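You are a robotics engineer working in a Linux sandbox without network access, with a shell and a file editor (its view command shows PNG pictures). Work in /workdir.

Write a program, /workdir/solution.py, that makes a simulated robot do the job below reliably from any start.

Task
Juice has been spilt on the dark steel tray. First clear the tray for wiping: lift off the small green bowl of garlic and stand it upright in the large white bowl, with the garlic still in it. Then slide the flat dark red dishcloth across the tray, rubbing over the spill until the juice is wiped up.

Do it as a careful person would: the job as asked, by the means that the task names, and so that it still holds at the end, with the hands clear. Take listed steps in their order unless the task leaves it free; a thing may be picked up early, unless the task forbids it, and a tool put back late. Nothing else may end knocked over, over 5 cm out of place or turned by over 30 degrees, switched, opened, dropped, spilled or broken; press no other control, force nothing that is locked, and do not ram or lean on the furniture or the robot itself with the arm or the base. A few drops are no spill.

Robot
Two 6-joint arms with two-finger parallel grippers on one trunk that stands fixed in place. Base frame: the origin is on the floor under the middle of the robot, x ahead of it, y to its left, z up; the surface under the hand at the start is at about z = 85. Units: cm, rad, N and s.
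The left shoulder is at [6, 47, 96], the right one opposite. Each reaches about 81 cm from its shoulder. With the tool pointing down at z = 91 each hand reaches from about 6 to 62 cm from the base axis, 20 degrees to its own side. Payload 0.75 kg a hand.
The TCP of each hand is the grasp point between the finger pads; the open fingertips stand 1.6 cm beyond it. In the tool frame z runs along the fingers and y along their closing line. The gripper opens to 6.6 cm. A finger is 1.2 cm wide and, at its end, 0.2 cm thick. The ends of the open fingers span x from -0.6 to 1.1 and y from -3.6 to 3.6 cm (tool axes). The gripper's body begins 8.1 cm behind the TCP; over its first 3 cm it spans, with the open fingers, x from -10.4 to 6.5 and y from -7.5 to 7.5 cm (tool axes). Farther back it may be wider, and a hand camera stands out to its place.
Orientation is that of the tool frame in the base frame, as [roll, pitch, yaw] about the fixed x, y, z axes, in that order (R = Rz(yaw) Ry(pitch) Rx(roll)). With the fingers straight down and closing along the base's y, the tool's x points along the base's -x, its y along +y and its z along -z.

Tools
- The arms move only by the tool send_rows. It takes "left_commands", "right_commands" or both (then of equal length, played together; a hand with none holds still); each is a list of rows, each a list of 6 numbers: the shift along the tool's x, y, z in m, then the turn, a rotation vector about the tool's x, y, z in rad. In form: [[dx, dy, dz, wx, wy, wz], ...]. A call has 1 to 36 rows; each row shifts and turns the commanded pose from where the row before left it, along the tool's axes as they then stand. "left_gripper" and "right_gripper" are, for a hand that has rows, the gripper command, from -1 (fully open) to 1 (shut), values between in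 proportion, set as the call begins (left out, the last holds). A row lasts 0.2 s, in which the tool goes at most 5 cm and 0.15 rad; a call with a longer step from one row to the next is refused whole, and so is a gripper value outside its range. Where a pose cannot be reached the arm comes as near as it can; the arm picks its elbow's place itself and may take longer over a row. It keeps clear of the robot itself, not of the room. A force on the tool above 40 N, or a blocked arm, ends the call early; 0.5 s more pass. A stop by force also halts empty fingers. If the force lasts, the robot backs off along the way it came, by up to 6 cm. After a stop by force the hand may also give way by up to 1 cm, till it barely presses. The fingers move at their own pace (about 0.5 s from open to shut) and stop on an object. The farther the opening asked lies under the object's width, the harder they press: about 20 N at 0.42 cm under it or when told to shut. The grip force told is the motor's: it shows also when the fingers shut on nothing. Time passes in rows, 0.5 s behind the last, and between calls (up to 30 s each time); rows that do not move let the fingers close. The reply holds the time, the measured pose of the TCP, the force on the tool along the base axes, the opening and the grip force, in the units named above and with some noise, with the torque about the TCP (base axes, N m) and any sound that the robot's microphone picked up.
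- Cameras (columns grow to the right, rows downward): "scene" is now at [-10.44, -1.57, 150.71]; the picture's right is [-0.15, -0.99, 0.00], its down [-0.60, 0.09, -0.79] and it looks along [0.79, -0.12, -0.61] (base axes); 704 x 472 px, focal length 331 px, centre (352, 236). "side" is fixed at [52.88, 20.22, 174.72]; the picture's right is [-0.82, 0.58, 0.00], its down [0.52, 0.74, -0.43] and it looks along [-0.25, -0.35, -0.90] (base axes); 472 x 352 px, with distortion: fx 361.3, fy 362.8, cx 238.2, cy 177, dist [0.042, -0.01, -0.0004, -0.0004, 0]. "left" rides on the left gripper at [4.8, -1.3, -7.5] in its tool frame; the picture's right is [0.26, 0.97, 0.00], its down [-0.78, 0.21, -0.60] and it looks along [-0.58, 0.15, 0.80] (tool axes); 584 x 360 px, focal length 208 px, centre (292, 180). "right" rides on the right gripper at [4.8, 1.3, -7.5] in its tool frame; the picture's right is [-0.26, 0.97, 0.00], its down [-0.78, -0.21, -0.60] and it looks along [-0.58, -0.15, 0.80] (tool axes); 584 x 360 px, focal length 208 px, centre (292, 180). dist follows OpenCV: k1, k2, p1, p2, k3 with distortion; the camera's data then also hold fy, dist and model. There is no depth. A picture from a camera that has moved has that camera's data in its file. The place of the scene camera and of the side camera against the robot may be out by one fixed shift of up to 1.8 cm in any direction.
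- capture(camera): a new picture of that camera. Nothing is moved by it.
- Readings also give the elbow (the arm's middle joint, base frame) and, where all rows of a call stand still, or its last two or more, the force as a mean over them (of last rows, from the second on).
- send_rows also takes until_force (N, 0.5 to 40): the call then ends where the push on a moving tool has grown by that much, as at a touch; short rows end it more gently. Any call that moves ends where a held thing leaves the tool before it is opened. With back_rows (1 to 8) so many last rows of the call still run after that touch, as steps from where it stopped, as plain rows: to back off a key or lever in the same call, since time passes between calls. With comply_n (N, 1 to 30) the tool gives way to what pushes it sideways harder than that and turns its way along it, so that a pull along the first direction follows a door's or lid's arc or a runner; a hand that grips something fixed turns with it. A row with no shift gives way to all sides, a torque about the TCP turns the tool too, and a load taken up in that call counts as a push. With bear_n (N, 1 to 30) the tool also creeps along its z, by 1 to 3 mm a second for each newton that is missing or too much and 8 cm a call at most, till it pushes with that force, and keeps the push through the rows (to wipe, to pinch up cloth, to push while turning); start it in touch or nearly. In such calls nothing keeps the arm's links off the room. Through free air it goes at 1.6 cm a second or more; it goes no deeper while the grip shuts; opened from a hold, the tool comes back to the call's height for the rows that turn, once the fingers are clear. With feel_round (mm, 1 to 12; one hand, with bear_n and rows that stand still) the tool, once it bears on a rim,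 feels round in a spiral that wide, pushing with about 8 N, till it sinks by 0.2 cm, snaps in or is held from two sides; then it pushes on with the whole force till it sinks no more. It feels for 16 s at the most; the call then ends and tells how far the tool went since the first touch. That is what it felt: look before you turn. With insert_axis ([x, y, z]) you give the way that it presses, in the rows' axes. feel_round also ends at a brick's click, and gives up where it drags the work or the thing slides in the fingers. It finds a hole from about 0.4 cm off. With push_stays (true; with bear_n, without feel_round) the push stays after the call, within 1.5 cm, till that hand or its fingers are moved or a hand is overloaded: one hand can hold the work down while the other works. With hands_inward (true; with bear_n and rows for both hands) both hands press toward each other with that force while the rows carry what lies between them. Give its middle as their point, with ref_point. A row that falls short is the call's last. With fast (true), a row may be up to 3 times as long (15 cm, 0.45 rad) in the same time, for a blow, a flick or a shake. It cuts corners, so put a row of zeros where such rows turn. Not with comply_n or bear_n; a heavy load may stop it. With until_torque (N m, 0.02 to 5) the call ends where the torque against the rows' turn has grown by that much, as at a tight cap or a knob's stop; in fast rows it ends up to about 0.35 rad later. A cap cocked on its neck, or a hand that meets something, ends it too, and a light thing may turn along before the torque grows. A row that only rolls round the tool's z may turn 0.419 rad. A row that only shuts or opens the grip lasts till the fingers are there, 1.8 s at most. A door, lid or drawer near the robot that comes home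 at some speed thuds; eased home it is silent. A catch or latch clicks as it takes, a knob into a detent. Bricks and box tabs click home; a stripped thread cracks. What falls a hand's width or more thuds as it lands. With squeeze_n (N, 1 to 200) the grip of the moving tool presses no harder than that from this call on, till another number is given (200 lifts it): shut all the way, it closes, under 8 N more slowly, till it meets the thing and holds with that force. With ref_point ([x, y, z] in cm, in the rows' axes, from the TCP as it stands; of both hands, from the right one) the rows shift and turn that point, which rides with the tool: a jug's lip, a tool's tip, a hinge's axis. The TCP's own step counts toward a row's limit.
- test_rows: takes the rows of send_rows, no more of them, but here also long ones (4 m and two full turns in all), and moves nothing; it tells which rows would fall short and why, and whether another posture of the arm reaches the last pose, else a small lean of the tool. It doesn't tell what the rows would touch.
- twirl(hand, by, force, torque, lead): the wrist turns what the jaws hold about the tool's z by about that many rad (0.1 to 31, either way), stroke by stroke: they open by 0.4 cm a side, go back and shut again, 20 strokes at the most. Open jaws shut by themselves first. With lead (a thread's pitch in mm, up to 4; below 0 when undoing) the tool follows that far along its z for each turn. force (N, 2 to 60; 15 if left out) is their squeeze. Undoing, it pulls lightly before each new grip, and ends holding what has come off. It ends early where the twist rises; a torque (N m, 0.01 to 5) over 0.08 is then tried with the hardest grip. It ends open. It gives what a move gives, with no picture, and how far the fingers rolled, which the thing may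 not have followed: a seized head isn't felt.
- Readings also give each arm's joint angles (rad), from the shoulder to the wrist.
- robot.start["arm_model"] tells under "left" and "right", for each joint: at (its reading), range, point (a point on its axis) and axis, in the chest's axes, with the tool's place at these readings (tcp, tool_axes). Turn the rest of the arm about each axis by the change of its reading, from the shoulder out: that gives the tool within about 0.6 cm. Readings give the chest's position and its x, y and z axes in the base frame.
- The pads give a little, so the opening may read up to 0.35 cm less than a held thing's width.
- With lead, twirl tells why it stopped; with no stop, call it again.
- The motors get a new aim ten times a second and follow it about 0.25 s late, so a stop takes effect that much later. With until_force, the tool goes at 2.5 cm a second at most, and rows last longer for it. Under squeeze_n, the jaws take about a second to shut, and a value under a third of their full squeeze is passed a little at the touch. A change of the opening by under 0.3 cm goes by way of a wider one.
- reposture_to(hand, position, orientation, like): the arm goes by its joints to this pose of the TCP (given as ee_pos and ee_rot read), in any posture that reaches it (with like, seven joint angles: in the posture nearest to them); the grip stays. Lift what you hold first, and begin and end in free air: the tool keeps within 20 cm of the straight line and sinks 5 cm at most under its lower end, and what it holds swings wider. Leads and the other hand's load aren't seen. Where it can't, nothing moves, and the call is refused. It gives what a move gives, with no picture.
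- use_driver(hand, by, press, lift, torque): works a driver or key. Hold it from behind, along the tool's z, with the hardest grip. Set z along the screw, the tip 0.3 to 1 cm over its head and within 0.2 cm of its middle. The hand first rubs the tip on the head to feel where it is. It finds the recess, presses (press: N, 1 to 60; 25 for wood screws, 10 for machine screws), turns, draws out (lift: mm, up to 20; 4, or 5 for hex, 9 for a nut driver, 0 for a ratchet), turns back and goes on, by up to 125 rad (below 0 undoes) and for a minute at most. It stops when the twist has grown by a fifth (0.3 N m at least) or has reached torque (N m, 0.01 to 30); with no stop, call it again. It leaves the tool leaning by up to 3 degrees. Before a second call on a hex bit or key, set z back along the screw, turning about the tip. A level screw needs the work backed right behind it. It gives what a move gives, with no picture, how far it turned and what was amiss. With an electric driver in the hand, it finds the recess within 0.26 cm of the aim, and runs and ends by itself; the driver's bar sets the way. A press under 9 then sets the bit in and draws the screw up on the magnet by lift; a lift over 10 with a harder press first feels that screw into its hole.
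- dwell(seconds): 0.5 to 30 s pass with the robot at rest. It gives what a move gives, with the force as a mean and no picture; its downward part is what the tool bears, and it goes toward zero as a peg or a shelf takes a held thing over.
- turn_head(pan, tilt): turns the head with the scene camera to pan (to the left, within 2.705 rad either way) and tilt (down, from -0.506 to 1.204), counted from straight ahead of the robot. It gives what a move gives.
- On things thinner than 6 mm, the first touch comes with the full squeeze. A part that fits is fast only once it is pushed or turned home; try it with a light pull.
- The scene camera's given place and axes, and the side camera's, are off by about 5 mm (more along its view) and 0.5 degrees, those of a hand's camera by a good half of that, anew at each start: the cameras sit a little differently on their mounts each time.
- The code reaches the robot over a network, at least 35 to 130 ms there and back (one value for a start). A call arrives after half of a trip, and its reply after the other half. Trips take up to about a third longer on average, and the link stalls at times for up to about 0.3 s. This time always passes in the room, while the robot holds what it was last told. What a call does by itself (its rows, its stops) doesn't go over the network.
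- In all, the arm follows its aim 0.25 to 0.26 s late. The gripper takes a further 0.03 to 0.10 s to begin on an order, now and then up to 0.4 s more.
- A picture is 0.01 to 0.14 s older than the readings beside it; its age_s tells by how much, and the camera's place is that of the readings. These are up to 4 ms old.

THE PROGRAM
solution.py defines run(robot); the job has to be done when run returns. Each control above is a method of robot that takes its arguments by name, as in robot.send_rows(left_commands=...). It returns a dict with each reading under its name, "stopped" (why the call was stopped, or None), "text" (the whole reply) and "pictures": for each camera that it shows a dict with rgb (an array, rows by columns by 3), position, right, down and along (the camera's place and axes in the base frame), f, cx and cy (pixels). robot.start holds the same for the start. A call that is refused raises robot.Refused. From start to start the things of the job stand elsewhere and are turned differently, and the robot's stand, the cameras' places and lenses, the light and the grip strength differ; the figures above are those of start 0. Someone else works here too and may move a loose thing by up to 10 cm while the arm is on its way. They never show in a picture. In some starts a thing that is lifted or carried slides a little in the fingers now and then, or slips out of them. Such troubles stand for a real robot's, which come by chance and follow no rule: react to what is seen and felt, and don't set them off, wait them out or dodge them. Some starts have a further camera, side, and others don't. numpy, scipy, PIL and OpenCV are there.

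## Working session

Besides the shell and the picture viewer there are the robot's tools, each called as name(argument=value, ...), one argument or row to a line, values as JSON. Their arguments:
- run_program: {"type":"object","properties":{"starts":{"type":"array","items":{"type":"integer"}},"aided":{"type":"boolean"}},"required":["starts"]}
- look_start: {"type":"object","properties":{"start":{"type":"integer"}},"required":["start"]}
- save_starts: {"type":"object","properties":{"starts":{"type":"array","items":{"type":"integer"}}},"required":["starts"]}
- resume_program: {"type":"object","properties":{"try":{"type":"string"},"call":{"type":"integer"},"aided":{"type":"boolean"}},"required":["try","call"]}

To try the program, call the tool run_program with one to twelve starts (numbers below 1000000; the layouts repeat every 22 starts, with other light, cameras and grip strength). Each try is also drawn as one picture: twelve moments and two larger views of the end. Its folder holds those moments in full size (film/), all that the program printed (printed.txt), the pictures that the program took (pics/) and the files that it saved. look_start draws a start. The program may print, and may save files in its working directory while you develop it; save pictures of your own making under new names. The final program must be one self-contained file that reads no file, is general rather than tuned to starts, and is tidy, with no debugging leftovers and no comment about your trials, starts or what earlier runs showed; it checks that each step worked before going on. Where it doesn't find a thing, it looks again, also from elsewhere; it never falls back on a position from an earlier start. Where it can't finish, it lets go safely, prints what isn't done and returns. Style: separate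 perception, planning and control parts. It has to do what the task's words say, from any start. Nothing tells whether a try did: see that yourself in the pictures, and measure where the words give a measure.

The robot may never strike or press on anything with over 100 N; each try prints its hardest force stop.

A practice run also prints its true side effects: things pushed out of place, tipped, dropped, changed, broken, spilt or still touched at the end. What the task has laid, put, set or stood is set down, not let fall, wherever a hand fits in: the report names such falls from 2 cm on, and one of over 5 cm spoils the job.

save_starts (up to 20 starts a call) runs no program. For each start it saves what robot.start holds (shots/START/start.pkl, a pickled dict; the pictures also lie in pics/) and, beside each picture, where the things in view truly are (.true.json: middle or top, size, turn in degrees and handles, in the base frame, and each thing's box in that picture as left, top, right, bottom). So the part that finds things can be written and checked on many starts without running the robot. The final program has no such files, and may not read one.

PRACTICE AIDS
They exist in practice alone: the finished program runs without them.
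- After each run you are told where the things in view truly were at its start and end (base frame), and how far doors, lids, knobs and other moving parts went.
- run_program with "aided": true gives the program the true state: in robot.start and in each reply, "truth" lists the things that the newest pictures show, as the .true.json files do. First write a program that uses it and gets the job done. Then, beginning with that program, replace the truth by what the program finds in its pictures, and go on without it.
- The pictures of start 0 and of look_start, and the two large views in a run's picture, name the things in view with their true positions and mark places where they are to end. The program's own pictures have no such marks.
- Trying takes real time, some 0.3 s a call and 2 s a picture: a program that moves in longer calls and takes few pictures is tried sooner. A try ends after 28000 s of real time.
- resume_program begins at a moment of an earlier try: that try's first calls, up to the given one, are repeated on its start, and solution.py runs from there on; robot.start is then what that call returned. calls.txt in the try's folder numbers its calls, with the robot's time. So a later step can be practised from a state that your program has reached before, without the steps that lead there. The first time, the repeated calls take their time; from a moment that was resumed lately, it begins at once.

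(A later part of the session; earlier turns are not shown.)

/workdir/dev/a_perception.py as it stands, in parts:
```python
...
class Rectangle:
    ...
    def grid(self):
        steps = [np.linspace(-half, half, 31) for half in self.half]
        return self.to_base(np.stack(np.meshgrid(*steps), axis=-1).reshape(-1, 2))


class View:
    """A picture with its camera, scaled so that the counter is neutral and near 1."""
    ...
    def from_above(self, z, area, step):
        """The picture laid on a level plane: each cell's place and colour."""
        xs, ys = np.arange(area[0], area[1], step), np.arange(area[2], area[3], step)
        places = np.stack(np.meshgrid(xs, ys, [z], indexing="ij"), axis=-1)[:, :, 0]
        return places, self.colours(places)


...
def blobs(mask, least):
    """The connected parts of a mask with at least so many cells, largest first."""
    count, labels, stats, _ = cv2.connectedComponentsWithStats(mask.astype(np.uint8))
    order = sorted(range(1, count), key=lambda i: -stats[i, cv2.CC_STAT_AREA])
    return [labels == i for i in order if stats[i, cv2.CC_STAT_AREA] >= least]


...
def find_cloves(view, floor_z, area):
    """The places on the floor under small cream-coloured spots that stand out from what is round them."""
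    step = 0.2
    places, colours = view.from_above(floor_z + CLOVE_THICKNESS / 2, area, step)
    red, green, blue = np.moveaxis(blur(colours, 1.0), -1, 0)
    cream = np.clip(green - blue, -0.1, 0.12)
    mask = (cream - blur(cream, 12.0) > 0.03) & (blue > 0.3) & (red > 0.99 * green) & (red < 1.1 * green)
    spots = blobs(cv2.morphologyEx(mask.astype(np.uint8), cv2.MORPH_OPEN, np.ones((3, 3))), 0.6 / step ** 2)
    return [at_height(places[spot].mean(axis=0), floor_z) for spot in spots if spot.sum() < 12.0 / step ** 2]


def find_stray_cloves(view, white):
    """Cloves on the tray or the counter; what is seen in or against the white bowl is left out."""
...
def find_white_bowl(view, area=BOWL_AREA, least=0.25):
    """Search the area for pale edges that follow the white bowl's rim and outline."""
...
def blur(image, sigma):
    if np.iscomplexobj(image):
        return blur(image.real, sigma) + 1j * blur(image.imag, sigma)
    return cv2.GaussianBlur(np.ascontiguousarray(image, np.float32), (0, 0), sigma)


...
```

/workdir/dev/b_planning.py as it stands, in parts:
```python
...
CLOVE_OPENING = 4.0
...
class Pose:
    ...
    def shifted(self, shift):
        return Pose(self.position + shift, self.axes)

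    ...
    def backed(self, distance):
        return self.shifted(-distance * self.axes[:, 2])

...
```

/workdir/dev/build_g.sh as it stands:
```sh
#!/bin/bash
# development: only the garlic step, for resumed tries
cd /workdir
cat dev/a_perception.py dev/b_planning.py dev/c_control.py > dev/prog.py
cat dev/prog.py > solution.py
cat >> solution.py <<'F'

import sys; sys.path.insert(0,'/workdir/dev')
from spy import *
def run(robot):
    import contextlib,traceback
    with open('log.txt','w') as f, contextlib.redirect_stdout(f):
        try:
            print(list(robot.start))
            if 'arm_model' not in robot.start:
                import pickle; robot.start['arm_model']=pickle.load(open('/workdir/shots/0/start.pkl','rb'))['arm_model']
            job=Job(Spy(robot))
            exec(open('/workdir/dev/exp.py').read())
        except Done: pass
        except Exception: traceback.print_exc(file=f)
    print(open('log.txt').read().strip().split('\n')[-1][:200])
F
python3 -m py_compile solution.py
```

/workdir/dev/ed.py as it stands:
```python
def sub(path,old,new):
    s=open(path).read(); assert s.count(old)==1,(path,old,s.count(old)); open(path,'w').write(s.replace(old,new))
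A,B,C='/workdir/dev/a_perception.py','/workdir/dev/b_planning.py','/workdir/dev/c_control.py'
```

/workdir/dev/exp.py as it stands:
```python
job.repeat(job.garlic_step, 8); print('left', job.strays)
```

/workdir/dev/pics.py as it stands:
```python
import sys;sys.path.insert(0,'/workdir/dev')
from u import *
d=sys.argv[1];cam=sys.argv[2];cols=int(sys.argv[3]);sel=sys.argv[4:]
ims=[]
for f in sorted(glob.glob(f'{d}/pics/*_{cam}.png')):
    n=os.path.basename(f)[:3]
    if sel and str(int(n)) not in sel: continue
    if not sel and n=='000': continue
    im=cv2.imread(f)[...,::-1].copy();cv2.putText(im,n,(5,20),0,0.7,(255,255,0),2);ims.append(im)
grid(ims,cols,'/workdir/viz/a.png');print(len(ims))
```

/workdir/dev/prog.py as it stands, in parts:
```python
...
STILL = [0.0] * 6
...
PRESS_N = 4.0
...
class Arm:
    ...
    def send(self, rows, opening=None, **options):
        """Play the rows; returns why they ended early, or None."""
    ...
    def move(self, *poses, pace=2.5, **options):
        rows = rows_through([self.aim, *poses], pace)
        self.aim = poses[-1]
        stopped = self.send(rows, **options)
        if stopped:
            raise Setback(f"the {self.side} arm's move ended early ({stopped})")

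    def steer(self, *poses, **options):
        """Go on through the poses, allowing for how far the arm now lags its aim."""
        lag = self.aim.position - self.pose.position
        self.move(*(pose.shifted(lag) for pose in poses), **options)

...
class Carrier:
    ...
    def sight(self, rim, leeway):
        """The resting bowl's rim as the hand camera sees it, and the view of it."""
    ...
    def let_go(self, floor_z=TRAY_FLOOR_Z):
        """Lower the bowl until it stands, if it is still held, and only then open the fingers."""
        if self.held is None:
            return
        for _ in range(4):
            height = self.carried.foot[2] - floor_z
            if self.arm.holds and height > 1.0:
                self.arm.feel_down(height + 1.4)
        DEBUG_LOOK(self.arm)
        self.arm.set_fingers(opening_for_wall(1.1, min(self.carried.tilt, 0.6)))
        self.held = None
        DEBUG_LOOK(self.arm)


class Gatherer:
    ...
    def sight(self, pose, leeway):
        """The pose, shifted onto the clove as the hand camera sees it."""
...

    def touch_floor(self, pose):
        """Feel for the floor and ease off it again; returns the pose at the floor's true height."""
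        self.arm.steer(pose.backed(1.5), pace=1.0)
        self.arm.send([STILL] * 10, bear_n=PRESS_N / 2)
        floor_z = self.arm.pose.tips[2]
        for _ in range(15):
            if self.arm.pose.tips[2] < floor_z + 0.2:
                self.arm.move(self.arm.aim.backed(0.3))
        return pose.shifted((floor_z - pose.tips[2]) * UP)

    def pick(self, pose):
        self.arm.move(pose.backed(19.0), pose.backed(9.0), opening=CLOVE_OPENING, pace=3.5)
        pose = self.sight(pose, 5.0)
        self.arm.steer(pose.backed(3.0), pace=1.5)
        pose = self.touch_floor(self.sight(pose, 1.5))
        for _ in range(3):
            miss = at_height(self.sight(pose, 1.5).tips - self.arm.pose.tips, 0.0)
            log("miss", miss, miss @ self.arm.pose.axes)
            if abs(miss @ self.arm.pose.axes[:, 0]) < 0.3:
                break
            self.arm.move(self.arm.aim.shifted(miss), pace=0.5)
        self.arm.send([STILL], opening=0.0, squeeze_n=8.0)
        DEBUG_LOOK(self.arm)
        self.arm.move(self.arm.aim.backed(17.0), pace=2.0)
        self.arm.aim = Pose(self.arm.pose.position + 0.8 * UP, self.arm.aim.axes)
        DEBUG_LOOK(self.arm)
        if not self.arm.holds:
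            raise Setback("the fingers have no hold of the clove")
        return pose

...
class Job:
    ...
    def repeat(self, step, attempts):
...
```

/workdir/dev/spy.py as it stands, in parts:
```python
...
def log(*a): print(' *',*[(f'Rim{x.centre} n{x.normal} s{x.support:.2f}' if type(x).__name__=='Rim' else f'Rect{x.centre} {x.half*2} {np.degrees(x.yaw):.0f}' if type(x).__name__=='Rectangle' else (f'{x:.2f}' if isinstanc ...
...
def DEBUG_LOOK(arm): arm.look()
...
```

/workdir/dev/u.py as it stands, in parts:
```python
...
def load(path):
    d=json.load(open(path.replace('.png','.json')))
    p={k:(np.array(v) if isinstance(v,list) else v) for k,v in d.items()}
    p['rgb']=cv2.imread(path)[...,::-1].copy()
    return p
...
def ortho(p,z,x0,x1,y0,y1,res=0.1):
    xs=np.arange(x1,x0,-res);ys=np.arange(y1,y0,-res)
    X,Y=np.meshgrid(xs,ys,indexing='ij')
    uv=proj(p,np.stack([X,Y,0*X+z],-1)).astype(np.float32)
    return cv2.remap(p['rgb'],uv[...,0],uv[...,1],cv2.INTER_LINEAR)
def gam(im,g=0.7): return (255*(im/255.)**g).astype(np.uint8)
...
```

```bash
cd /workdir && cut -c1-110 runs/025_start1021/log.txt | tail -n +112 | grep -v " l 1 t\| r 1 t" | head -90; ls runs/025_start1021/pics | grep png | tr '\n' ' '
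```

```text
85 l 2 t 177.2 [61.88, 14.88, 88.15] F [-22.5, 12.1, -0.8] w 3.99 0.0 q4 1.025 
86 l 10 t 179.8 [62.62, 14.52, 87.39] F [-22.8, 12.7, 3.3] w 3.99 0.0 q4 0.977 
99 capture left
 * clove [62.32 14.4  86.  ] tips [61.71 15.05 86.43]
 * miss [ 0.61 -0.65  0.  ] [-0.75 -0.25  0.4 ]
100 l 2 t 190.8 [61.61, 14.97, 89.51] F [-18.3, 11.4, -3.8] w 3.99 0.1 q4 1.014 
101 capture left
 * clove [62.18 14.36 86.  ] tips [62.28 14.58 88.11]
 * miss [-0.1  -0.22  0.  ] [-0.02 -0.24  0.01]
103 capture left
104 l 9 t 196.4 [54.96, 18.74, 103.11] F [18.3, -11.0, 2.7] w 0.0 16.1 q4 1.196 
105 capture left
Looking afresh: the fingers have no hold of the clove.
106 l 16 t 200.3 [20.78, 40.19, 114.19] F [6.9, -2.7, 8.1] w 0.0 16.4 q4 1.831 
107 capture scene
 * strays [61.76 13.76 85.4 ] [56.75 15.66 85.4 ]
108 l 18 t 205.6 [56.36, 16.97, 95.24] F [-16.6, 8.7, -2.5] w 3.99 0.1 q4 1.286 
109 capture left
 * clove [62.65 14.09 85.4 ] tips [57.02 16.58 93.84]
110 l 5 t 207.4 [60.65, 15.22, 89.45] F [-20.5, 11.4, 0.2] w 3.99 0.1 q4 1.08 
111 capture left
 * clove [62.92 14.1  85.4 ] tips [61.31 14.83 88.05]
112 l 2 t 208.5 [61.51, 14.86, 87.99] F [-21.4, 10.8, 0.8] w 3.99 0.1 q4 1.028 
113 l 10 t 211.1 [62.24, 14.45, 87.38] F [-22.3, 12.2, 3.4] w 3.99 0.0 q4 0.986 
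125 capture left
 * clove [62.35 14.32 85.98] tips [61.57 14.88 86.28]
 * miss [ 0.78 -0.56  0.  ] [-0.84 -0.08  0.44]
126 l 2 t 221.2 [61.72, 14.75, 89.83] F [-22.9, 13.4, -1.7] w 3.99 0.0 q4 1.004 
127 capture left
 * clove [62.18 14.32 85.98] tips [62.4  14.35 88.44]
 * miss [-0.22 -0.03  0.  ] [ 0.15 -0.14 -0.08]
129 capture left
130 l 9 t 227.0 [54.85, 18.89, 103.16] F [18.8, -11.8, 3.9] w 0.0 20.1 q4 1.206 
131 capture left
Looking afresh: the fingers have no hold of the clove.
132 l 16 t 230.9 [21.03, 40.0, 114.06] F [6.6, -2.2, 7.5] w 0.0 19.0 q4 1.829 
133 capture scene
 * strays [61.8 13.8 85.4] [56.75 15.6  85.4 ]
134 l 18 t 236.2 [56.64, 16.88, 95.47] F [-15.8, 10.6, -1.3] w 3.99 0.0 q4 1.264 
135 capture left
 * clove [62.6  14.09 85.4 ] tips [57.3  16.49 94.07]
136 l 5 t 238.0 [60.72, 15.13, 89.28] F [-20.7, 10.6, 0.8] w 3.99 0.0 q4 1.082 
137 capture left
 * clove [62.93 14.12 85.4 ] tips [61.39 14.74 87.88]
138 l 2 t 239.1 [61.55, 14.9, 87.91] F [-21.8, 11.6, 0.8] w 3.99 0.1 q4 1.035 
139 l 10 t 241.7 [62.29, 14.55, 87.39] F [-21.5, 11.6, 5.0] w 3.99 0.0 q4 0.993 
152 capture left
 * clove [62.33 14.46 86.  ] tips [61.47 15.01 86.42]
 * miss [ 0.86 -0.55  0.  ] [-0.9  -0.04  0.48]
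153 l 3 t 252.7 [61.61, 14.95, 89.92] F [-23.3, 11.4, -2.3] w 3.99 0.0 q4 1.012 
154 capture left
 * clove [62.13 14.37 86.  ] tips [62.28 14.55 88.52]
 * miss [-0.15 -0.18  0.  ] [ 0.03 -0.23 -0.02]
156 capture left
157 l 9 t 258.3 [54.8, 18.91, 103.13] F [14.3, -8.7, 1.7] w 0.0 10.4 q4 1.204 
158 capture left
Looking afresh: the fingers have no hold of the clove.
159 l 16 t 262.3 [20.85, 39.87, 114.19] F [8.2, -1.9, 8.0] w 0.0 10.3 q4 1.826 
160 capture scene
 * strays [61.76 13.77 85.4 ]
left [array([61.76, 13.77, 85.4 ])]
077_scene.png 080_left.png 082_left.png 098_left.png 101_left.png 103_left.png 106_scene.png 108_left.png 111_left.png 127_left.png 129_left.png 131_left.png 134_left.png 136_scene.png 138_left.png 140_left.png 156_left.png 158_left.png 160_left.png 163_left.png 165_left.png 167_scene.png 169_left.png 171_left.png 188_left.png 190_left.png 192_left.png 194_left.png 197_scene.png 199_left.png 201_left.png 216_left.png 218_left.png 221_left.png 223_left.png 225_scene.png 227_left.png 229_left.png 245_left.png 247_left.png 249_left.png 252_left.png 254_scene.png 
```

```bash
cd /workdir && python3 dev/pics.py runs/025_start1021 left 3 80 82 98 101 156 163 188 192 223
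```

```text
9
```

View /workdir/viz/a.png

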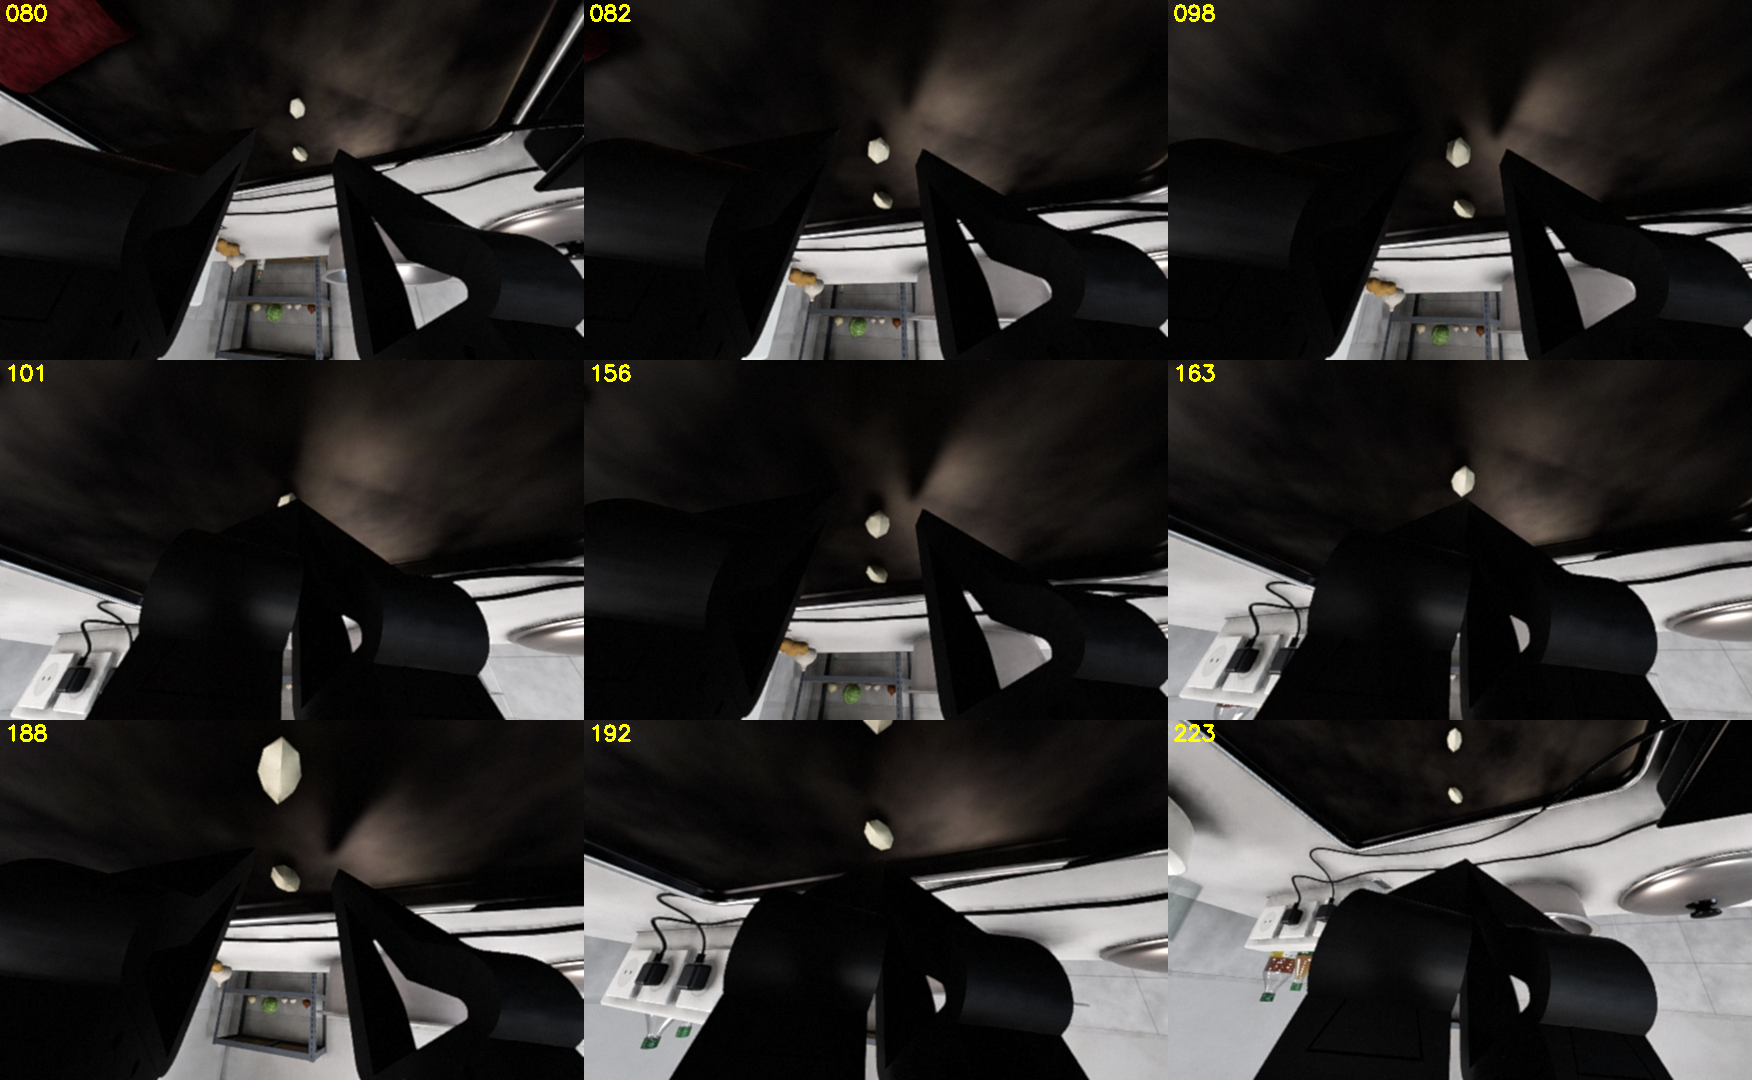

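```bash
cd /workdir && python3 - <<'E'
import sys;sys.path.insert(0,'/workdir/dev')
from u import *
from a_perception import *
np.set_printoptions(precision=2,suppress=True,linewidth=200)
ims=[]
for n in ('077','136','167','254'):
    p=load(f'/workdir/runs/025_start1021/pics/{n}_scene.png');v=View(p)
    P,C=v.from_above(86,(53,66,10,20),0.2);C=blur(C,1.0)
    cr=np.clip(C[...,1]-C[...,2],-.1,.12);c=cr-blur(cr,12)
    ims+=[cv2.resize(x,None,fx=5,fy=5,interpolation=0) for x in (np.clip(C*200,0,255).astype(np.uint8),np.repeat(np.clip(c*2500,0,255).astype(np.uint8)[...,None],3,2))]
    for b in blobs(C[...,2]>0.5,4): print(n,P[b].mean(0),b.sum()*.04,C[b].mean(0),c[b].max(),c[b].mean(),(c[b]>0.03).sum()*.04)
    print(p['rgb'].max((0,1)))
grid(ims,8,'/workdir/viz/a.png')
E
```

```text
077 [61.84 13.82 86.  ] 2.2 [0.81 0.78 0.69] 0.08261643 0.06266642 2.2
077 [56.38 15.62 86.  ] 2.04 [0.82 0.79 0.72] 0.06628607 0.046178654 1.84
[255 255 255]
136 [56.68 15.84 86.  ] 2.2 [0.84 0.82 0.77] 0.041591946 0.031388387 1.4000000000000001
136 [61.84 13.83 86.  ] 2.16 [0.81 0.78 0.69] 0.083995834 0.06336611 2.16
[255 255 255]
167 [61.83 13.81 86.  ] 2.24 [0.81 0.78 0.7 ] 0.08047399 0.06111645 2.24
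167 [56.68 15.84 86.  ] 2.2 [0.85 0.83 0.78] 0.041217387 0.02878778 0.72
[255 255 255]
254 [61.74 13.87 86.  ] 2.24 [0.84 0.81 0.72] 0.08394519 0.064034946 2.24
254 [56.58 15.85 86.  ] 1.96 [0.83 0.81 0.76] 0.041958623 0.032681286 1.4000000000000001
[255 255 255]
```

```bash
cd /workdir && python3 - <<'E'
import sys;sys.path.insert(0,'/workdir/dev')
from ed import *
sub(A,'''    cream = np.clip(green - blue, -0.1, 0.12)
    mask = (cream - blur(cream, 12.0) > 0.03) & (blue > 0.3) & (red > 0.99 * green) & (red < 1.1 * green)
''','''    pale = blue > 0.3
    cream = pale * np.clip(green - blue, -0.1, 0.12) + 0.015 * blue
    mask = (cream - blur(cream, 12.0) > 0.03) & pale & (red > 0.99 * green) & (red < 1.1 * green)
''')
s=open(C).read()
a=s.index('    def touch_floor');b=s.index('        DEBUG_LOOK(self.arm)\n        self.arm.move(self.arm.aim.backed(17.0)')
s=s[:a]+'''    def pick(self, pose):
        self.arm.move(pose.backed(19.0), pose.backed(9.0), opening=CLOVE_OPENING, pace=3.5)
        pose = self.sight(pose, 5.0)
        self.arm.steer(pose.backed(4.0), pace=1.5)
        self.arm.steer(self.sight(pose, 1.5).backed(1.5), pace=1.0)
        self.arm.send([STILL] * 10, bear_n=PRESS_N / 2)
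        for _ in range(4):
            pose = self.sight(self.arm.pose, 2.0)
            miss = pose.position - self.arm.pose.position
            log("miss", miss, miss @ self.arm.pose.axes)
            if abs(miss @ pose.axes[:, 0]) < 0.3:
                break
            self.arm.move(self.arm.aim.shifted(miss), pace=0.3, bear_n=PRESS_N / 2)
        self.arm.send([STILL] * 6, opening=0.0, squeeze_n=10.0, bear_n=PRESS_N / 2)
'''+s[b:]
open(C,'w').write(s)
E
dev/build_g.sh; cat > dev/t10.py <<'E'
import sys;sys.path.insert(0,'/workdir/dev')
from u import *
from a_perception import *
from multiprocessing import Pool
def one(d):
    fs=sorted(glob.glob(d+'/pics/*_scene.png'))
    L=sorted(glob.glob(d+'/pics/*_right.png'))
    last=int(os.path.basename(L[-1])[:3]) if L else 0
    fs=[f for f in fs if int(os.path.basename(f)[:3])>last]
    fs=fs[:1]+fs[-1:]
    out=[]
    for f in fs:
        v=View(load(f)); w=find_white_bowl(v)
        if w is None: continue
        c=find_stray_cloves(v,w)
        if c: out.append((f.split('runs/')[1],[tuple(x[:2].round(1).tolist()) for x in c]))
    return out
ds=[d for d in sorted(glob.glob('/workdir/runs/0*')) if d.split('/')[-1][:3] in (sys.argv[1:] or('012','014','017','018','019','020','021','022','023','025'))]
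with Pool(4) as p:
    for o in p.map(one,ds):
        for x in o: print(*x)
print(len(ds))
E
python3 dev/t10.py
```

```text
012_start10/pics/048_scene.png [(37.2, 10.0), (71.0, 12.0)]
012_start2/pics/048_scene.png [(59.4, 2.0)]
012_start2/pics/072_scene.png [(59.6, 1.8), (59.0, -0.8)]
012_start5/pics/048_scene.png [(58.5, 1.1), (56.8, 0.2)]
012_start5/pics/072_scene.png [(58.1, 1.2)]
018_start10/pics/136_scene.png [(71.0, 12.6)]
018_start18/pics/050_scene.png [(54.7, 31.7), (58.6, 31.7), (61.4, 31.7), (67.4, 9.4), (52.4, 31.7), (67.4, 5.1), (58.5, -1.7)]
018_start18/pics/103_scene.png [(59.9, 31.7), (56.0, 31.7), (67.4, 4.9), (67.4, 9.5), (67.2, 12.4), (67.4, 13.8)]
018_start19/pics/050_scene.png [(55.0, 31.7), (43.9, 31.7), (36.0, 12.9), (68.8, 13.6), (36.1, 9.1), (37.3, 31.7)]
018_start19/pics/103_scene.png [(52.8, 31.7), (41.5, 31.7), (36.1, 9.5), (40.2, -7.2)]
018_start8/pics/091_scene.png [(65.4, -1.5), (66.2, 0.8)]
018_start8/pics/142_scene.png [(64.7, -2.1)]
019_start101/pics/045_scene.png [(61.2, 2.1), (60.1, -0.2), (62.1, -0.6)]
019_start101/pics/095_scene.png [(61.2, 2.2), (59.9, -0.3)]
019_start102/pics/129_scene.png [(62.2, 1.8), (61.3, -0.8)]
019_start103/pics/046_scene.png [(58.8, -1.6), (59.8, 1.0)]
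019_start103/pics/097_scene.png [(59.2, -0.6)]
019_start105/pics/094_scene.png [(60.4, 1.6)]
020_start118/pics/087_scene.png [(65.2, -1.9)]
020_start118/pics/138_scene.png [(65.0, -0.2), (63.7, -2.7), (56.7, 1.7), (60.0, 4.9)]
021_start121/pics/091_scene.png [(65.7, 2.0), (70.0, 8.2)]
021_start121/pics/142_scene.png [(64.5, 1.3), (64.1, 3.8), (60.1, 8.8)]
021_start131/pics/052_scene.png [(62.4, -6.0), (53.0, 22.2), (54.9, 12.0), (41.4, 23.1), (50.3, 6.6), (63.3, 8.3), (52.2, -2.0), (54.9, 18.3), (49.8, 22.7), (52.6, 14.9), (48.4, 20.0), (49.4, 3.0), (63.2, 6.6)]
021_start131/pics/105_scene.png [(52.9, -2.6), (49.2, 22.2), (48.5, -10.3), (55.0, 11.9), (41.4, 23.0), (56.5, 17.6), (40.7, -10.2), (53.7, 21.7), (51.9, 22.5), (63.2, 8.2), (50.7, 7.0), (48.5, 20.7), (48.5, 19.6), (61.6, -4.7)]
023_start1012/pics/047_scene.png [(58.6, 0.9)]
023_start1012/pics/096_scene.png [(58.9, 1.1)]
023_start1013/pics/048_scene.png [(35.4, 10.8)]
023_start1014/pics/045_scene.png [(51.6, 1.5), (64.9, 4.9), (55.4, 5.1), (60.7, -2.6), (50.2, 3.2), (40.0, 27.7), (48.1, 11.7)]
023_start1014/pics/097_scene.png [(51.8, 1.7), (55.4, 5.0), (65.3, 5.3), (39.9, 27.6), (47.2, -5.5), (59.5, 11.0), (64.5, 3.2)]
023_start1015/pics/103_scene.png [(51.9, 27.2)]
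023_start1015/pics/149_scene.png [(51.6, 27.2)]
023_start1016/pics/047_scene.png [(60.8, 1.9), (59.7, -2.2), (66.0, 5.8), (55.4, 6.2)]
023_start1016/pics/099_scene.png [(61.0, 0.7), (55.6, 6.2), (58.6, -1.7), (66.0, 6.0)]
023_start1017/pics/046_scene.png [(60.0, -1.8), (61.4, -0.1)]
023_start1017/pics/098_scene.png [(60.9, -1.1)]
023_start1019/pics/048_scene.png [(60.2, 1.0), (58.9, -2.0), (61.0, -1.6), (51.1, 2.3), (54.8, 5.6)]
023_start1019/pics/100_scene.png [(59.3, -1.8), (59.8, 1.2)]
023_start1021/pics/073_scene.png [(56.4, 15.6), (61.8, 13.9)]
023_start1021/pics/123_scene.png [(61.8, 13.9), (58.1, 14.8)]
023_start1023/pics/083_scene.png [(40.1, 8.9), (71.7, 4.4)]
023_start1023/pics/132_scene.png [(71.7, 15.0), (71.7, 4.2), (40.1, 8.6)]
025_start1021/pics/077_scene.png [(61.8, 13.8), (56.4, 15.6)]
025_start1021/pics/254_scene.png [(61.7, 13.8), (56.6, 15.8)]
62
```

resume_program(
  try="023_start1021",
  call=61,
)

```text
start 1021: the program ran to its end; ended at 195 s after 87 calls; force stops 0; side effects: red cloth was laid on the spill, not wiped over it; something was spilt; picture: runs/026_start1021/film.png
truly, at the start (base frame, cm): green bowl middle [56.5, 5.1, 88.0], turned -90.0 degrees; mince bowl top [46.5, -26.5, 85.7], turned -29.0 degrees; dark red dishcloth middle [41.7, 1.8, 86.0], its own corners [[35.6, 8.2, 85.7], [35.5, -4.2, 85.7], [36.0, -4.5, 86.3], [35.9, 8.0, 86.3]], 52% lying open; large white bowl middle [46.5, -26.5, 89.3], turned -29.0 degrees; cooker power key middle [35.3, 36.4, 91.0], slid to -0.0 (shut 0.0, open 0.2); cooker more key middle [35.3, 39.7, 91.0], slid to -0.0 (shut 0.0, open 0.2); dark steel tray middle [50.5, 13.1, 85.8], turned -90.0 degrees; chopper cord middle [57.8, 22.8, 95.5]; cooker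 less key middle [35.3, 42.8, 91.0], slid to -0.0 (shut 0.0, open 0.2); brown bowl middle [29.5, -50.5, 87.6], turned -90.0 degrees
truly, at the end (base frame, cm): green bowl middle [47.3, -25.7, 88.3], turned -111.0 degrees; mince bowl top [46.5, -26.5, 85.7], turned -29.0 degrees; dark red dishcloth middle [40.5, 2.2, 86.0], its own corners [[34.4, 8.6, 85.7], [34.4, -3.9, 85.7], [34.9, -4.1, 86.3], [34.6, 8.3, 86.3]], 56% lying open; cooker more key middle [35.3, 39.7, 91.0], slid to -0.0 (shut 0.0, open 0.2); cooker less key middle [35.3, 42.8, 91.0], slid to -0.0 (shut 0.0, open 0.2); cooker power key middle [35.3, 36.4, 91.0], slid to -0.0 (shut 0.0, open 0.2); brown bowl middle [29.5, -50.5, 87.6], turned -90.0 degrees; teal chopper lid middle [33.1, 73.1, 99.2], turned -66.0 degrees; steel stock pot middle [55.5, 47.4, 100.5], turned -90.0 degrees; large white bowl middle [46.5, -26.5, 89.3], turned -29.0 degrees; black induction cooker middle [50.7, 47.3, 88.0], turned -90.0 degrees; soup spoon middle [36.0, -62.0, 85.9], turned -2.0 degrees; steel chopper bowl middle [33.1, 73.1, 91.6], turned -66.0 degrees; chopper cord middle [57.5, 22.8, 95.4]
truly, parts that move: cooker power key slides from 0 (shut) to 2 (open) mm: -0 at the start, -0 to -0 on the way, -0 at the end; cooker more key slides from 0 (shut) to 2 (open) mm: -0 at the start, -0 to -0 on the way, -0 at the end; cooker less key slides from 0 (shut) to 2 (open) mm: -0 at the start, -0 to -0 on the way, -0 at the end; top right drawer unit drawer slides from 0 (shut) to 495 (open) mm: 0 at the start, 0 to 0 on the way, 0 at the end
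left [array([71.35, -7.18, 85.4 ])]
```

```bash
cd /workdir && cut -c1-110 runs/026_start1021/log.txt | tail -n +2 | grep -v capture | head -120;  ls runs/026_start1021/pics | grep png | tr '\n' ' '
```

```text
 * strays [61.79 13.83 85.4 ] [56.39 15.63 85.4 ]
3 l 17 t 83.2 [53.3, 17.57, 95.64] F [4.1, -2.1, 6.9] w 3.99 0.1 q4 1.258 
 * clove [56.99 15.73 85.4 ] tips [53.76 17.28 94.14]
5 l 4 t 84.7 [54.88, 16.77, 90.04] F [-17.2, 10.1, -0.3] w 3.99 0.1 q4 1.236 
 * clove [57.22 15.86 85.4 ] tips [55.33 16.49 88.53]
7 l 3 t 86.0 [56.5, 16.48, 88.19] F [-18.1, 10.5, -0.1] w 3.99 0.1 q4 1.162 
8 l 10 t 88.6 [57.1, 16.17, 87.35] F [-19.0, 11.2, 6.1] w 3.99 0.0 q4 1.143 
 * clove [56.93 16.06 85.84] tips [57.56 15.89 85.84]
 * miss [-0.63  0.17  0.  ] [ 0.59 -0.19 -0.21]
10 l 3 t 90.0 [57.19, 16.11, 87.33] F [19.2, -9.8, 10.4] w 3.99 0.1 q4 1.162 
 * clove [56.99 16.09 85.83] tips [57.67 15.81 85.83]
 * miss [-0.69  0.28  0.  ] [ 0.68 -0.13 -0.26]
12 l 3 t 91.3 [56.67, 16.44, 87.33] F [22.1, -13.1, 9.0] w 3.99 0.1 q4 1.21 
 * clove [57.13 16.02 85.84] tips [57.16 16.14 85.84]
 * miss [-0.02 -0.12  0.  ] [-0.04 -0.12  0.02]
14 l 6 t 95.4 [56.03, 15.82, 87.24] F [-10.3, 4.5, 7.8] w 0.34 9.0 q4 1.215 
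16 l 9 t 97.9 [51.55, 19.52, 100.04] F [-1.5, -0.6, -9.1] w 0.3 8.7 q4 1.232 
18 l 10 t 100.6 [50.52, 2.33, 90.36] F [-15.1, 16.5, -0.8] w 0.3 9.0 q4 1.082 
19 l 4 t 102.0 [51.83, 0.79, 87.52] F [-17.8, 18.4, 0.3] w 0.3 9.1 q4 0.97 
21 l 2 t 103.3 [51.91, 0.68, 87.57] F [-13.4, 12.6, 1.5] w 3.0 0.0 q4 0.963 
23 l 11 t 106.2 [49.68, 2.84, 96.88] F [-1.7, 1.3, -10.0] w 3.0 0.0 q4 0.955 
24 l 16 t 110.0 [20.83, 39.95, 114.62] F [6.6, -4.4, 9.1] w 3.0 0.0 q4 1.808 
 * strays [61.62 13.95 85.4 ] [52.28 -0.11 85.4 ]
26 r 21 t 115.2 [47.95, -4.36, 94.36] F [-13.9, -13.2, -1.4] w 3.99 0.0 q4 1.239 
 * clove [53.16  0.36 85.4 ] tips [48.51 -3.81 92.96]
28 r 4 t 116.7 [51.44, -1.62, 90.19] F [-18.9, -17.0, -2.9] w 3.99 0.1 q4 1.018 
 * clove [52.88  0.62 85.4 ] tips [52.   -1.07 88.8 ]
30 r 3 t 118.0 [51.9, -0.83, 88.18] F [-17.0, -17.4, -0.3] w 3.99 0.0 q4 0.956 
31 r 10 t 120.7 [52.6, -0.13, 87.03] F [-18.5, -19.9, 2.7] w 3.99 0.1 q4 0.899 
 * clove [52.5   0.51 85.64] tips [53.16  0.43 85.64]
 * miss [-0.66  0.09  0.  ] [ 0.35  0.53 -0.2 ]
33 r 3 t 122.0 [52.52, 0.17, 87.03] F [12.0, 9.3, 8.0] w 3.99 0.2 q4 0.901 
 * clove [52.59  0.6  85.64] tips [53.09  0.73 85.64]
 * miss [-0.5  -0.13  0.  ] [ 0.38  0.26 -0.22]
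35 r 2 t 123.1 [52.29, 0.06, 87.02] F [20.6, 18.4, 7.5] w 3.99 0.1 q4 0.942 
 * clove [52.48  0.53 85.64] tips [52.87  0.63 85.64]
 * miss [-0.39 -0.1   0.  ] [ 0.3   0.2  -0.18]
37 r 6 t 129.8 [52.03, 0.28, 87.02] F [-17.2, -18.9, 6.2] w 0.49 12.2 q4 0.939 
39 r 9 t 132.3 [46.25, -5.34, 98.81] F [14.6, 16.2, 1.2] w 0.49 11.9 q4 1.239 
41 r 10 t 135.0 [44.81, -26.88, 101.97] F [2.0, 1.8, 7.3] w 0.46 10.2 q4 1.527 
 * look Rim[ 47.75 -26.2   90.89] n[-0.01  0.04  1.  ] s0.78 lean 10.00
 * look Rim[ 47.62 -25.78  90.88] n[0. 0. 1.] s0.78 lean 10.00
44 r 13 t 138.5 [47.23, -25.85, 90.08] F [2.5, 2.5, 6.1] w 0.46 10.9 q4 1.667 
46 r 2 t 139.8 [47.18, -25.89, 89.89] F [2.8, 3.0, 6.6] w 3.04 0.0 q4 1.674 
48 r 9 t 142.3 [46.43, -26.4, 98.14] F [-0.2, 0.2, -8.3] w 3.04 0.0 q4 1.515 
49 r 18 t 146.4 [20.97, -39.88, 114.46] F [7.1, 4.5, 7.5] w 3.04 0.1 q4 1.815 
 * strays [61.44 13.46 85.4 ]
51 l 17 t 151.2 [56.43, 16.49, 95.85] F [-16.8, 10.9, -2.3] w 4.03 0.2 q4 1.257 
 * clove [62.26 13.73 85.4 ] tips [57.09 16.09 94.45]
53 l 5 t 152.9 [59.76, 15.0, 90.12] F [-18.9, 10.4, -0.5] w 4.03 0.0 q4 1.126 
 * clove [62.56 13.79 85.4 ] tips [60.42 14.6  88.72]
55 l 3 t 154.2 [61.18, 14.43, 87.99] F [-21.5, 11.8, -0.1] w 4.03 0.0 q4 1.044 
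56 l 10 t 156.8 [61.81, 14.08, 87.39] F [-22.0, 11.4, 3.5] w 4.03 0.0 q4 1.007 
 * clove [61.87 14.08 86.  ] tips [62.49 13.67 86.  ]
 * miss [-0.61  0.41  0.  ] [ 0.64  0.03 -0.36]
58 l 3 t 158.1 [61.91, 14.05, 87.38] F [23.2, -13.2, 7.6] w 3.99 0.2 q4 1.03 
 * clove [61.98 14.07 86.  ] tips [62.61 13.63 86.  ]
 * miss [-0.63  0.43  0.  ] [ 0.66  0.05 -0.39]
60 l 3 t 159.4 [61.4, 14.36, 87.37] F [23.2, -14.4, 8.6] w 4.03 0.1 q4 1.084 
 * clove [62.   14.05 86.  ] tips [62.1  13.94 86.  ]
 * miss [-0.1   0.12  0.  ] [ 0.13  0.05 -0.08]
62 l 6 t 163.7 [60.91, 13.99, 87.26] F [12.6, -10.2, 6.8] w 0.0 1.3 q4 1.094 
64 l 9 t 166.2 [53.92, 18.96, 99.83] F [16.7, -10.2, 1.2] w 0.0 0.0 q4 1.346 
Looking afresh: the fingers have no hold of the clove.
66 l 16 t 170.1 [21.13, 40.16, 114.1] F [8.2, -3.2, 7.9] w 0.0 0.0 q4 1.827 
 * strays [62.04 12.08 85.4 ]
68 l 17 t 175.1 [56.94, 15.36, 95.44] F [-16.8, 12.0, -2.1] w 3.99 0.1 q4 1.199 
 * clove [62.95 12.29 85.4 ] tips [57.59 14.95 94.04]
70 l 5 t 176.9 [60.48, 13.68, 90.03] F [-20.1, 12.4, -0.5] w 3.99 0.0 q4 1.03 
 * clove [63.3  12.29 85.4 ] tips [61.13 13.27 88.63]
72 l 3 t 178.2 [62.13, 13.03, 88.12] F [-25.4, 14.0, -0.9] w 3.99 0.1 q4 0.92 
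73 l 10 t 180.8 [62.81, 12.62, 87.37] F [-25.1, 14.3, 2.2] w 3.99 0.0 q4 0.869 
 * clove [62.7  12.62 85.98] tips [63.48 12.2  85.98]
 * miss [-0.78  0.42  0.  ] [ 0.77 -0.06 -0.44]
75 l 3 t 182.1 [62.66, 12.71, 87.37] F [25.2, -14.9, 8.6] w 3.99 0.2 q4 0.918 
 * clove [62.64 12.67 85.99] tips [63.35 12.27 85.99]
 * miss [-0.71  0.39  0.  ] [ 0.69 -0.04 -0.41]
77 l 3 t 183.4 [62.1, 13.07, 87.36] F [24.6, -14.9, 8.5] w 3.99 0.1 q4 0.983 
 * clove [62.8  12.65 85.99] tips [62.8  12.63 85.99]
 * miss [0.   0.02 0.  ] [ 0.01  0.02 -0.  ]
79 l 6 t 187.5 [61.59, 12.48, 87.27] F [-23.2, 11.8, 5.2] w 0.0 24.4 q4 0.979 
81 l 9 t 190.2 [55.03, 17.34, 99.16] F [18.7, -11.2, 0.7] w 0.0 24.4 q4 1.258 
Looking afresh: the fingers have no hold of the clove.
83 l 17 t 194.3 [21.29, 40.03, 114.37] F [6.3, -3.3, 8.5] w 0.0 23.9 q4 1.812 
 * strays [71.33 -7.22 85.4 ]
 * strays [71.35 -7.28 85.4 ]
 * strays [71.4  -7.23 85.4 ]
 * strays [71.35 -7.18 85.4 ]
left [array([71.35, -7.18, 85.4 ])]
077_scene.png 079_left.png 082_left.png 085_left.png 088_left.png 090_left.png 093_left.png 095_left.png 099_left.png 101_left.png 105_scene.png 107_right.png 110_right.png 113_right.png 115_right.png 118_right.png 121_right.png 123_right.png 125_right.png 126_right.png 129_right.png 131_right.png 135_scene.png 137_left.png 139_left.png 143_left.png 145_left.png 147_left.png 149_left.png 152_left.png 154_scene.png 156_left.png 158_left.png 162_left.png 164_left.png 166_left.png 168_left.png 170_left.png 173_scene.png 174_scene.png 175_scene.png 176_scene.png 
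```

```bash
cd /workdir && cp dev/final_v2.py solution.py && python3 dev/pics.py runs/026_start1021 left 3 90 93 95 99 147 149 166 168 170 && cp viz/a.png viz/b.png && python3 - <<'E'
import sys;sys.path.insert(0,'/workdir/dev')
from u import *
ims=[]
for n in ('077','105','135','154','173'):
    im=gam(ortho(load(f'/workdir/runs/026_start1021/pics/{n}_scene.png'),86,28,78,-42,33,0.15),0.8).copy()
    cv2.putText(im,n,(5,20),0,0.7,(255,0,255),2);ims.append(im)
grid(ims,3,'/workdir/viz/a.png')
E
```

```text
9
```

View /workdir/viz/b.png

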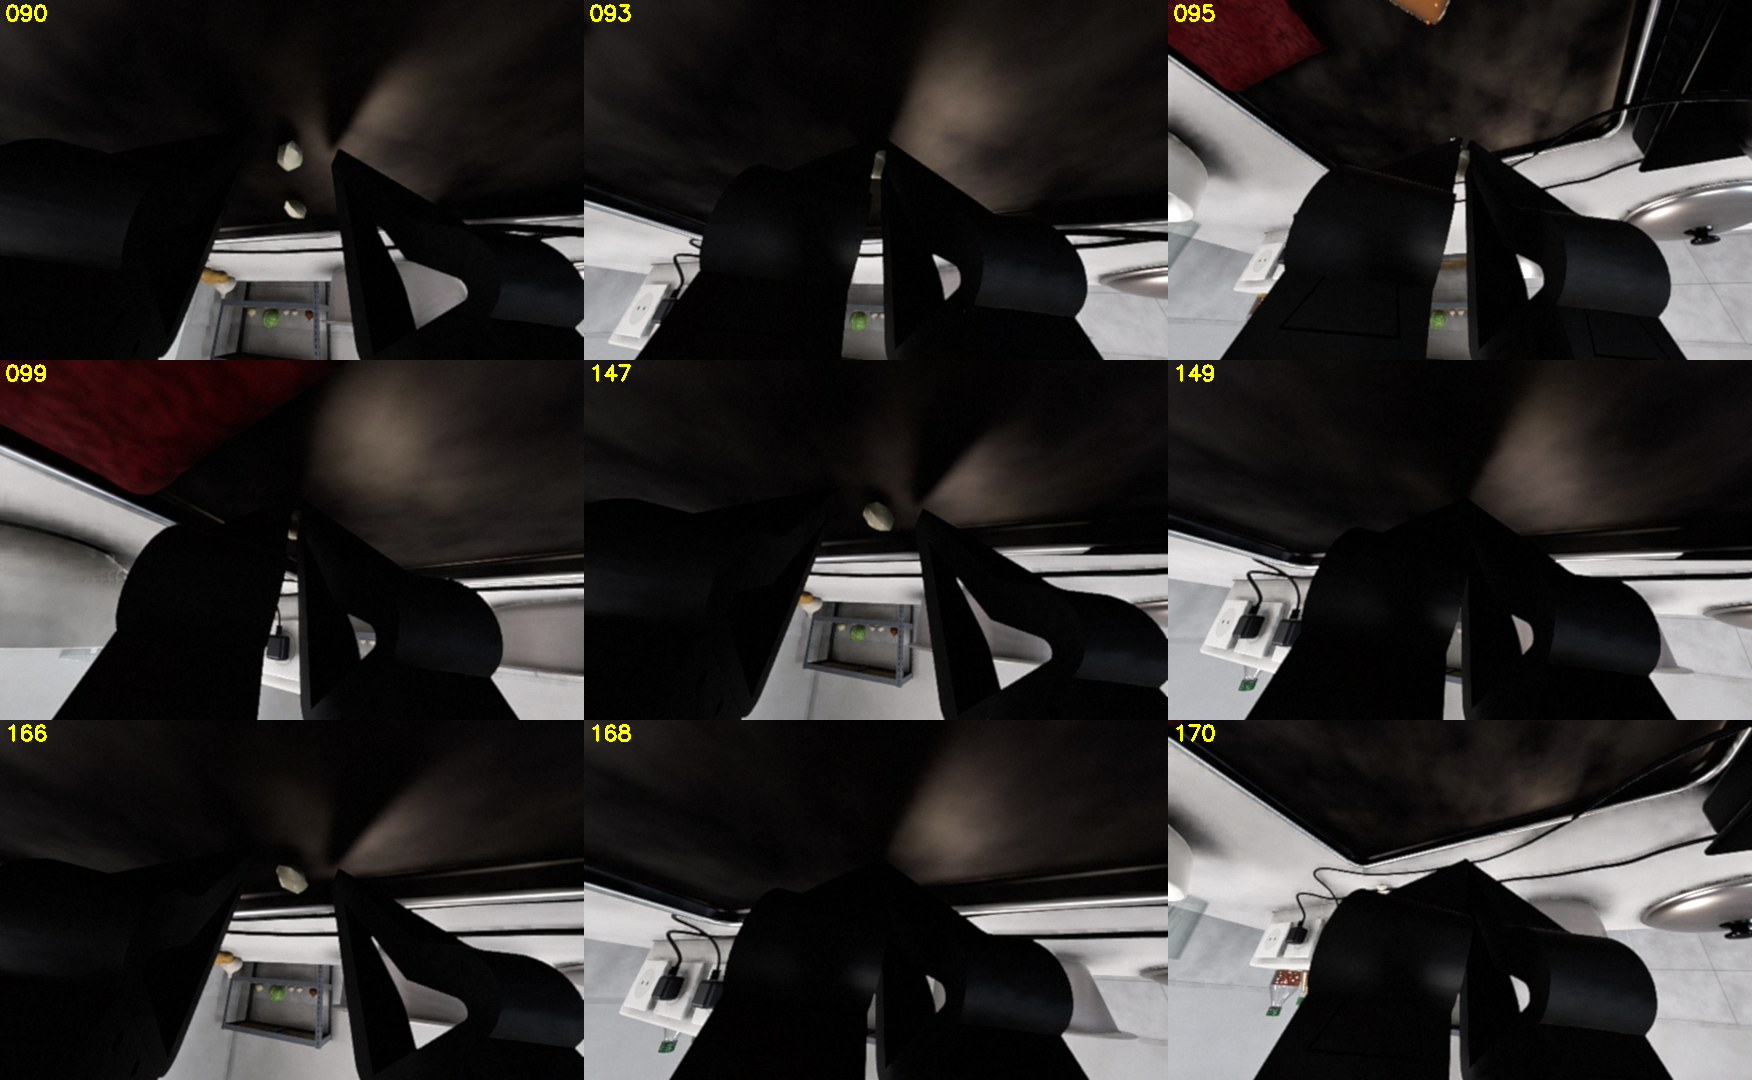

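View /workdir/viz/a.png

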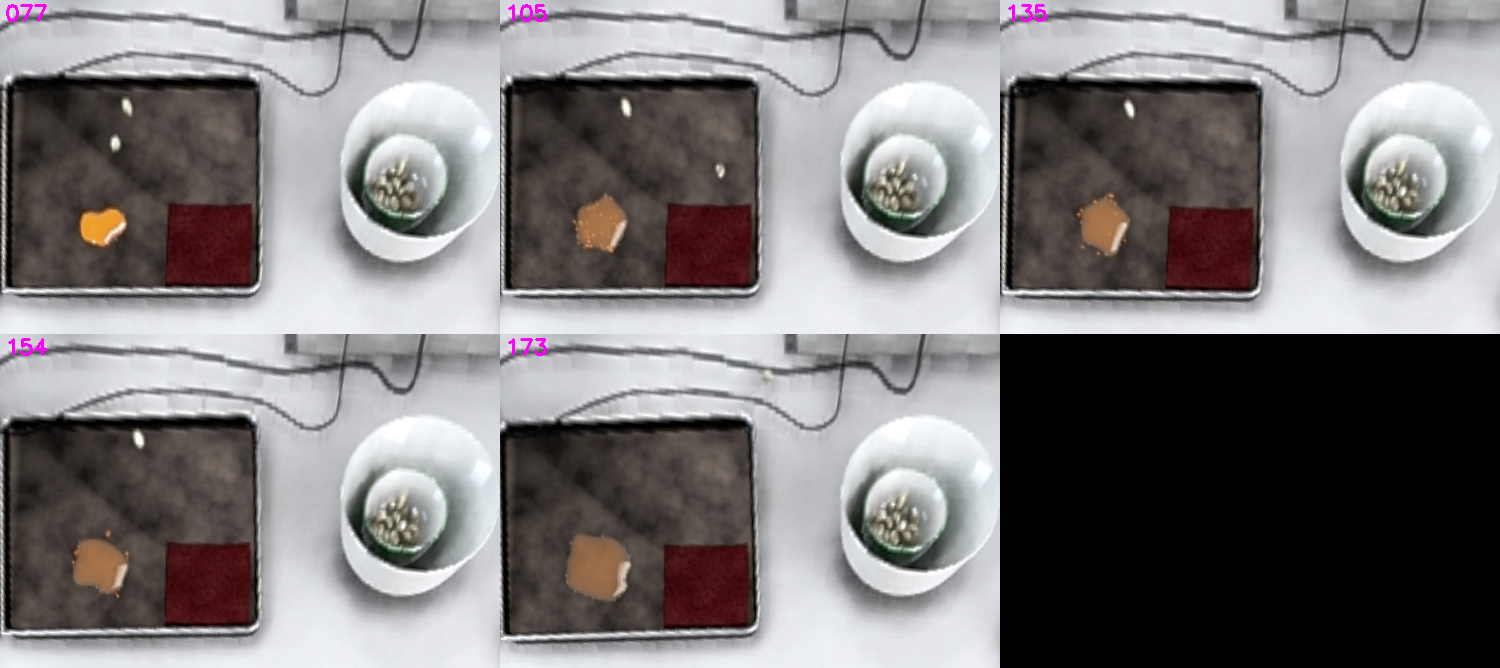

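```bash
cd /workdir && tail -1 runs/017_start5/calls.txt runs/017_start6/calls.txt 2>/dev/null || (tail -n1 runs/017_start5/calls.txt; tail -n1 runs/017_start6/calls.txt); for d in 017_start5 017_start6 026_start1021; do wc -l runs/$d/calls.txt; tail -n 2 runs/$d/calls.txt; done; grep -n "166\.\|170\.\|146\." runs/026_start1021/calls.txt; echo "job.head.look(); job.robot=None; print('looked')" > dev/exp.py; dev/build_g.sh
```

```text
69 77.0 s capture
68 79.5 s capture
69 runs/017_start5/calls.txt
68 76.9 s send_rows
69 77.0 s capture
68 runs/017_start6/calls.txt
67 79.3 s send_rows
68 79.5 s capture
148 runs/026_start1021/calls.txt
147 194.9 s capture
148 195.1 s capture
110:110 146.4 s send_rows
111:111 146.5 s capture
125:125 166.2 s send_rows
126:126 166.3 s capture
127:127 170.1 s send_rows
128:128 170.3 s capture
```

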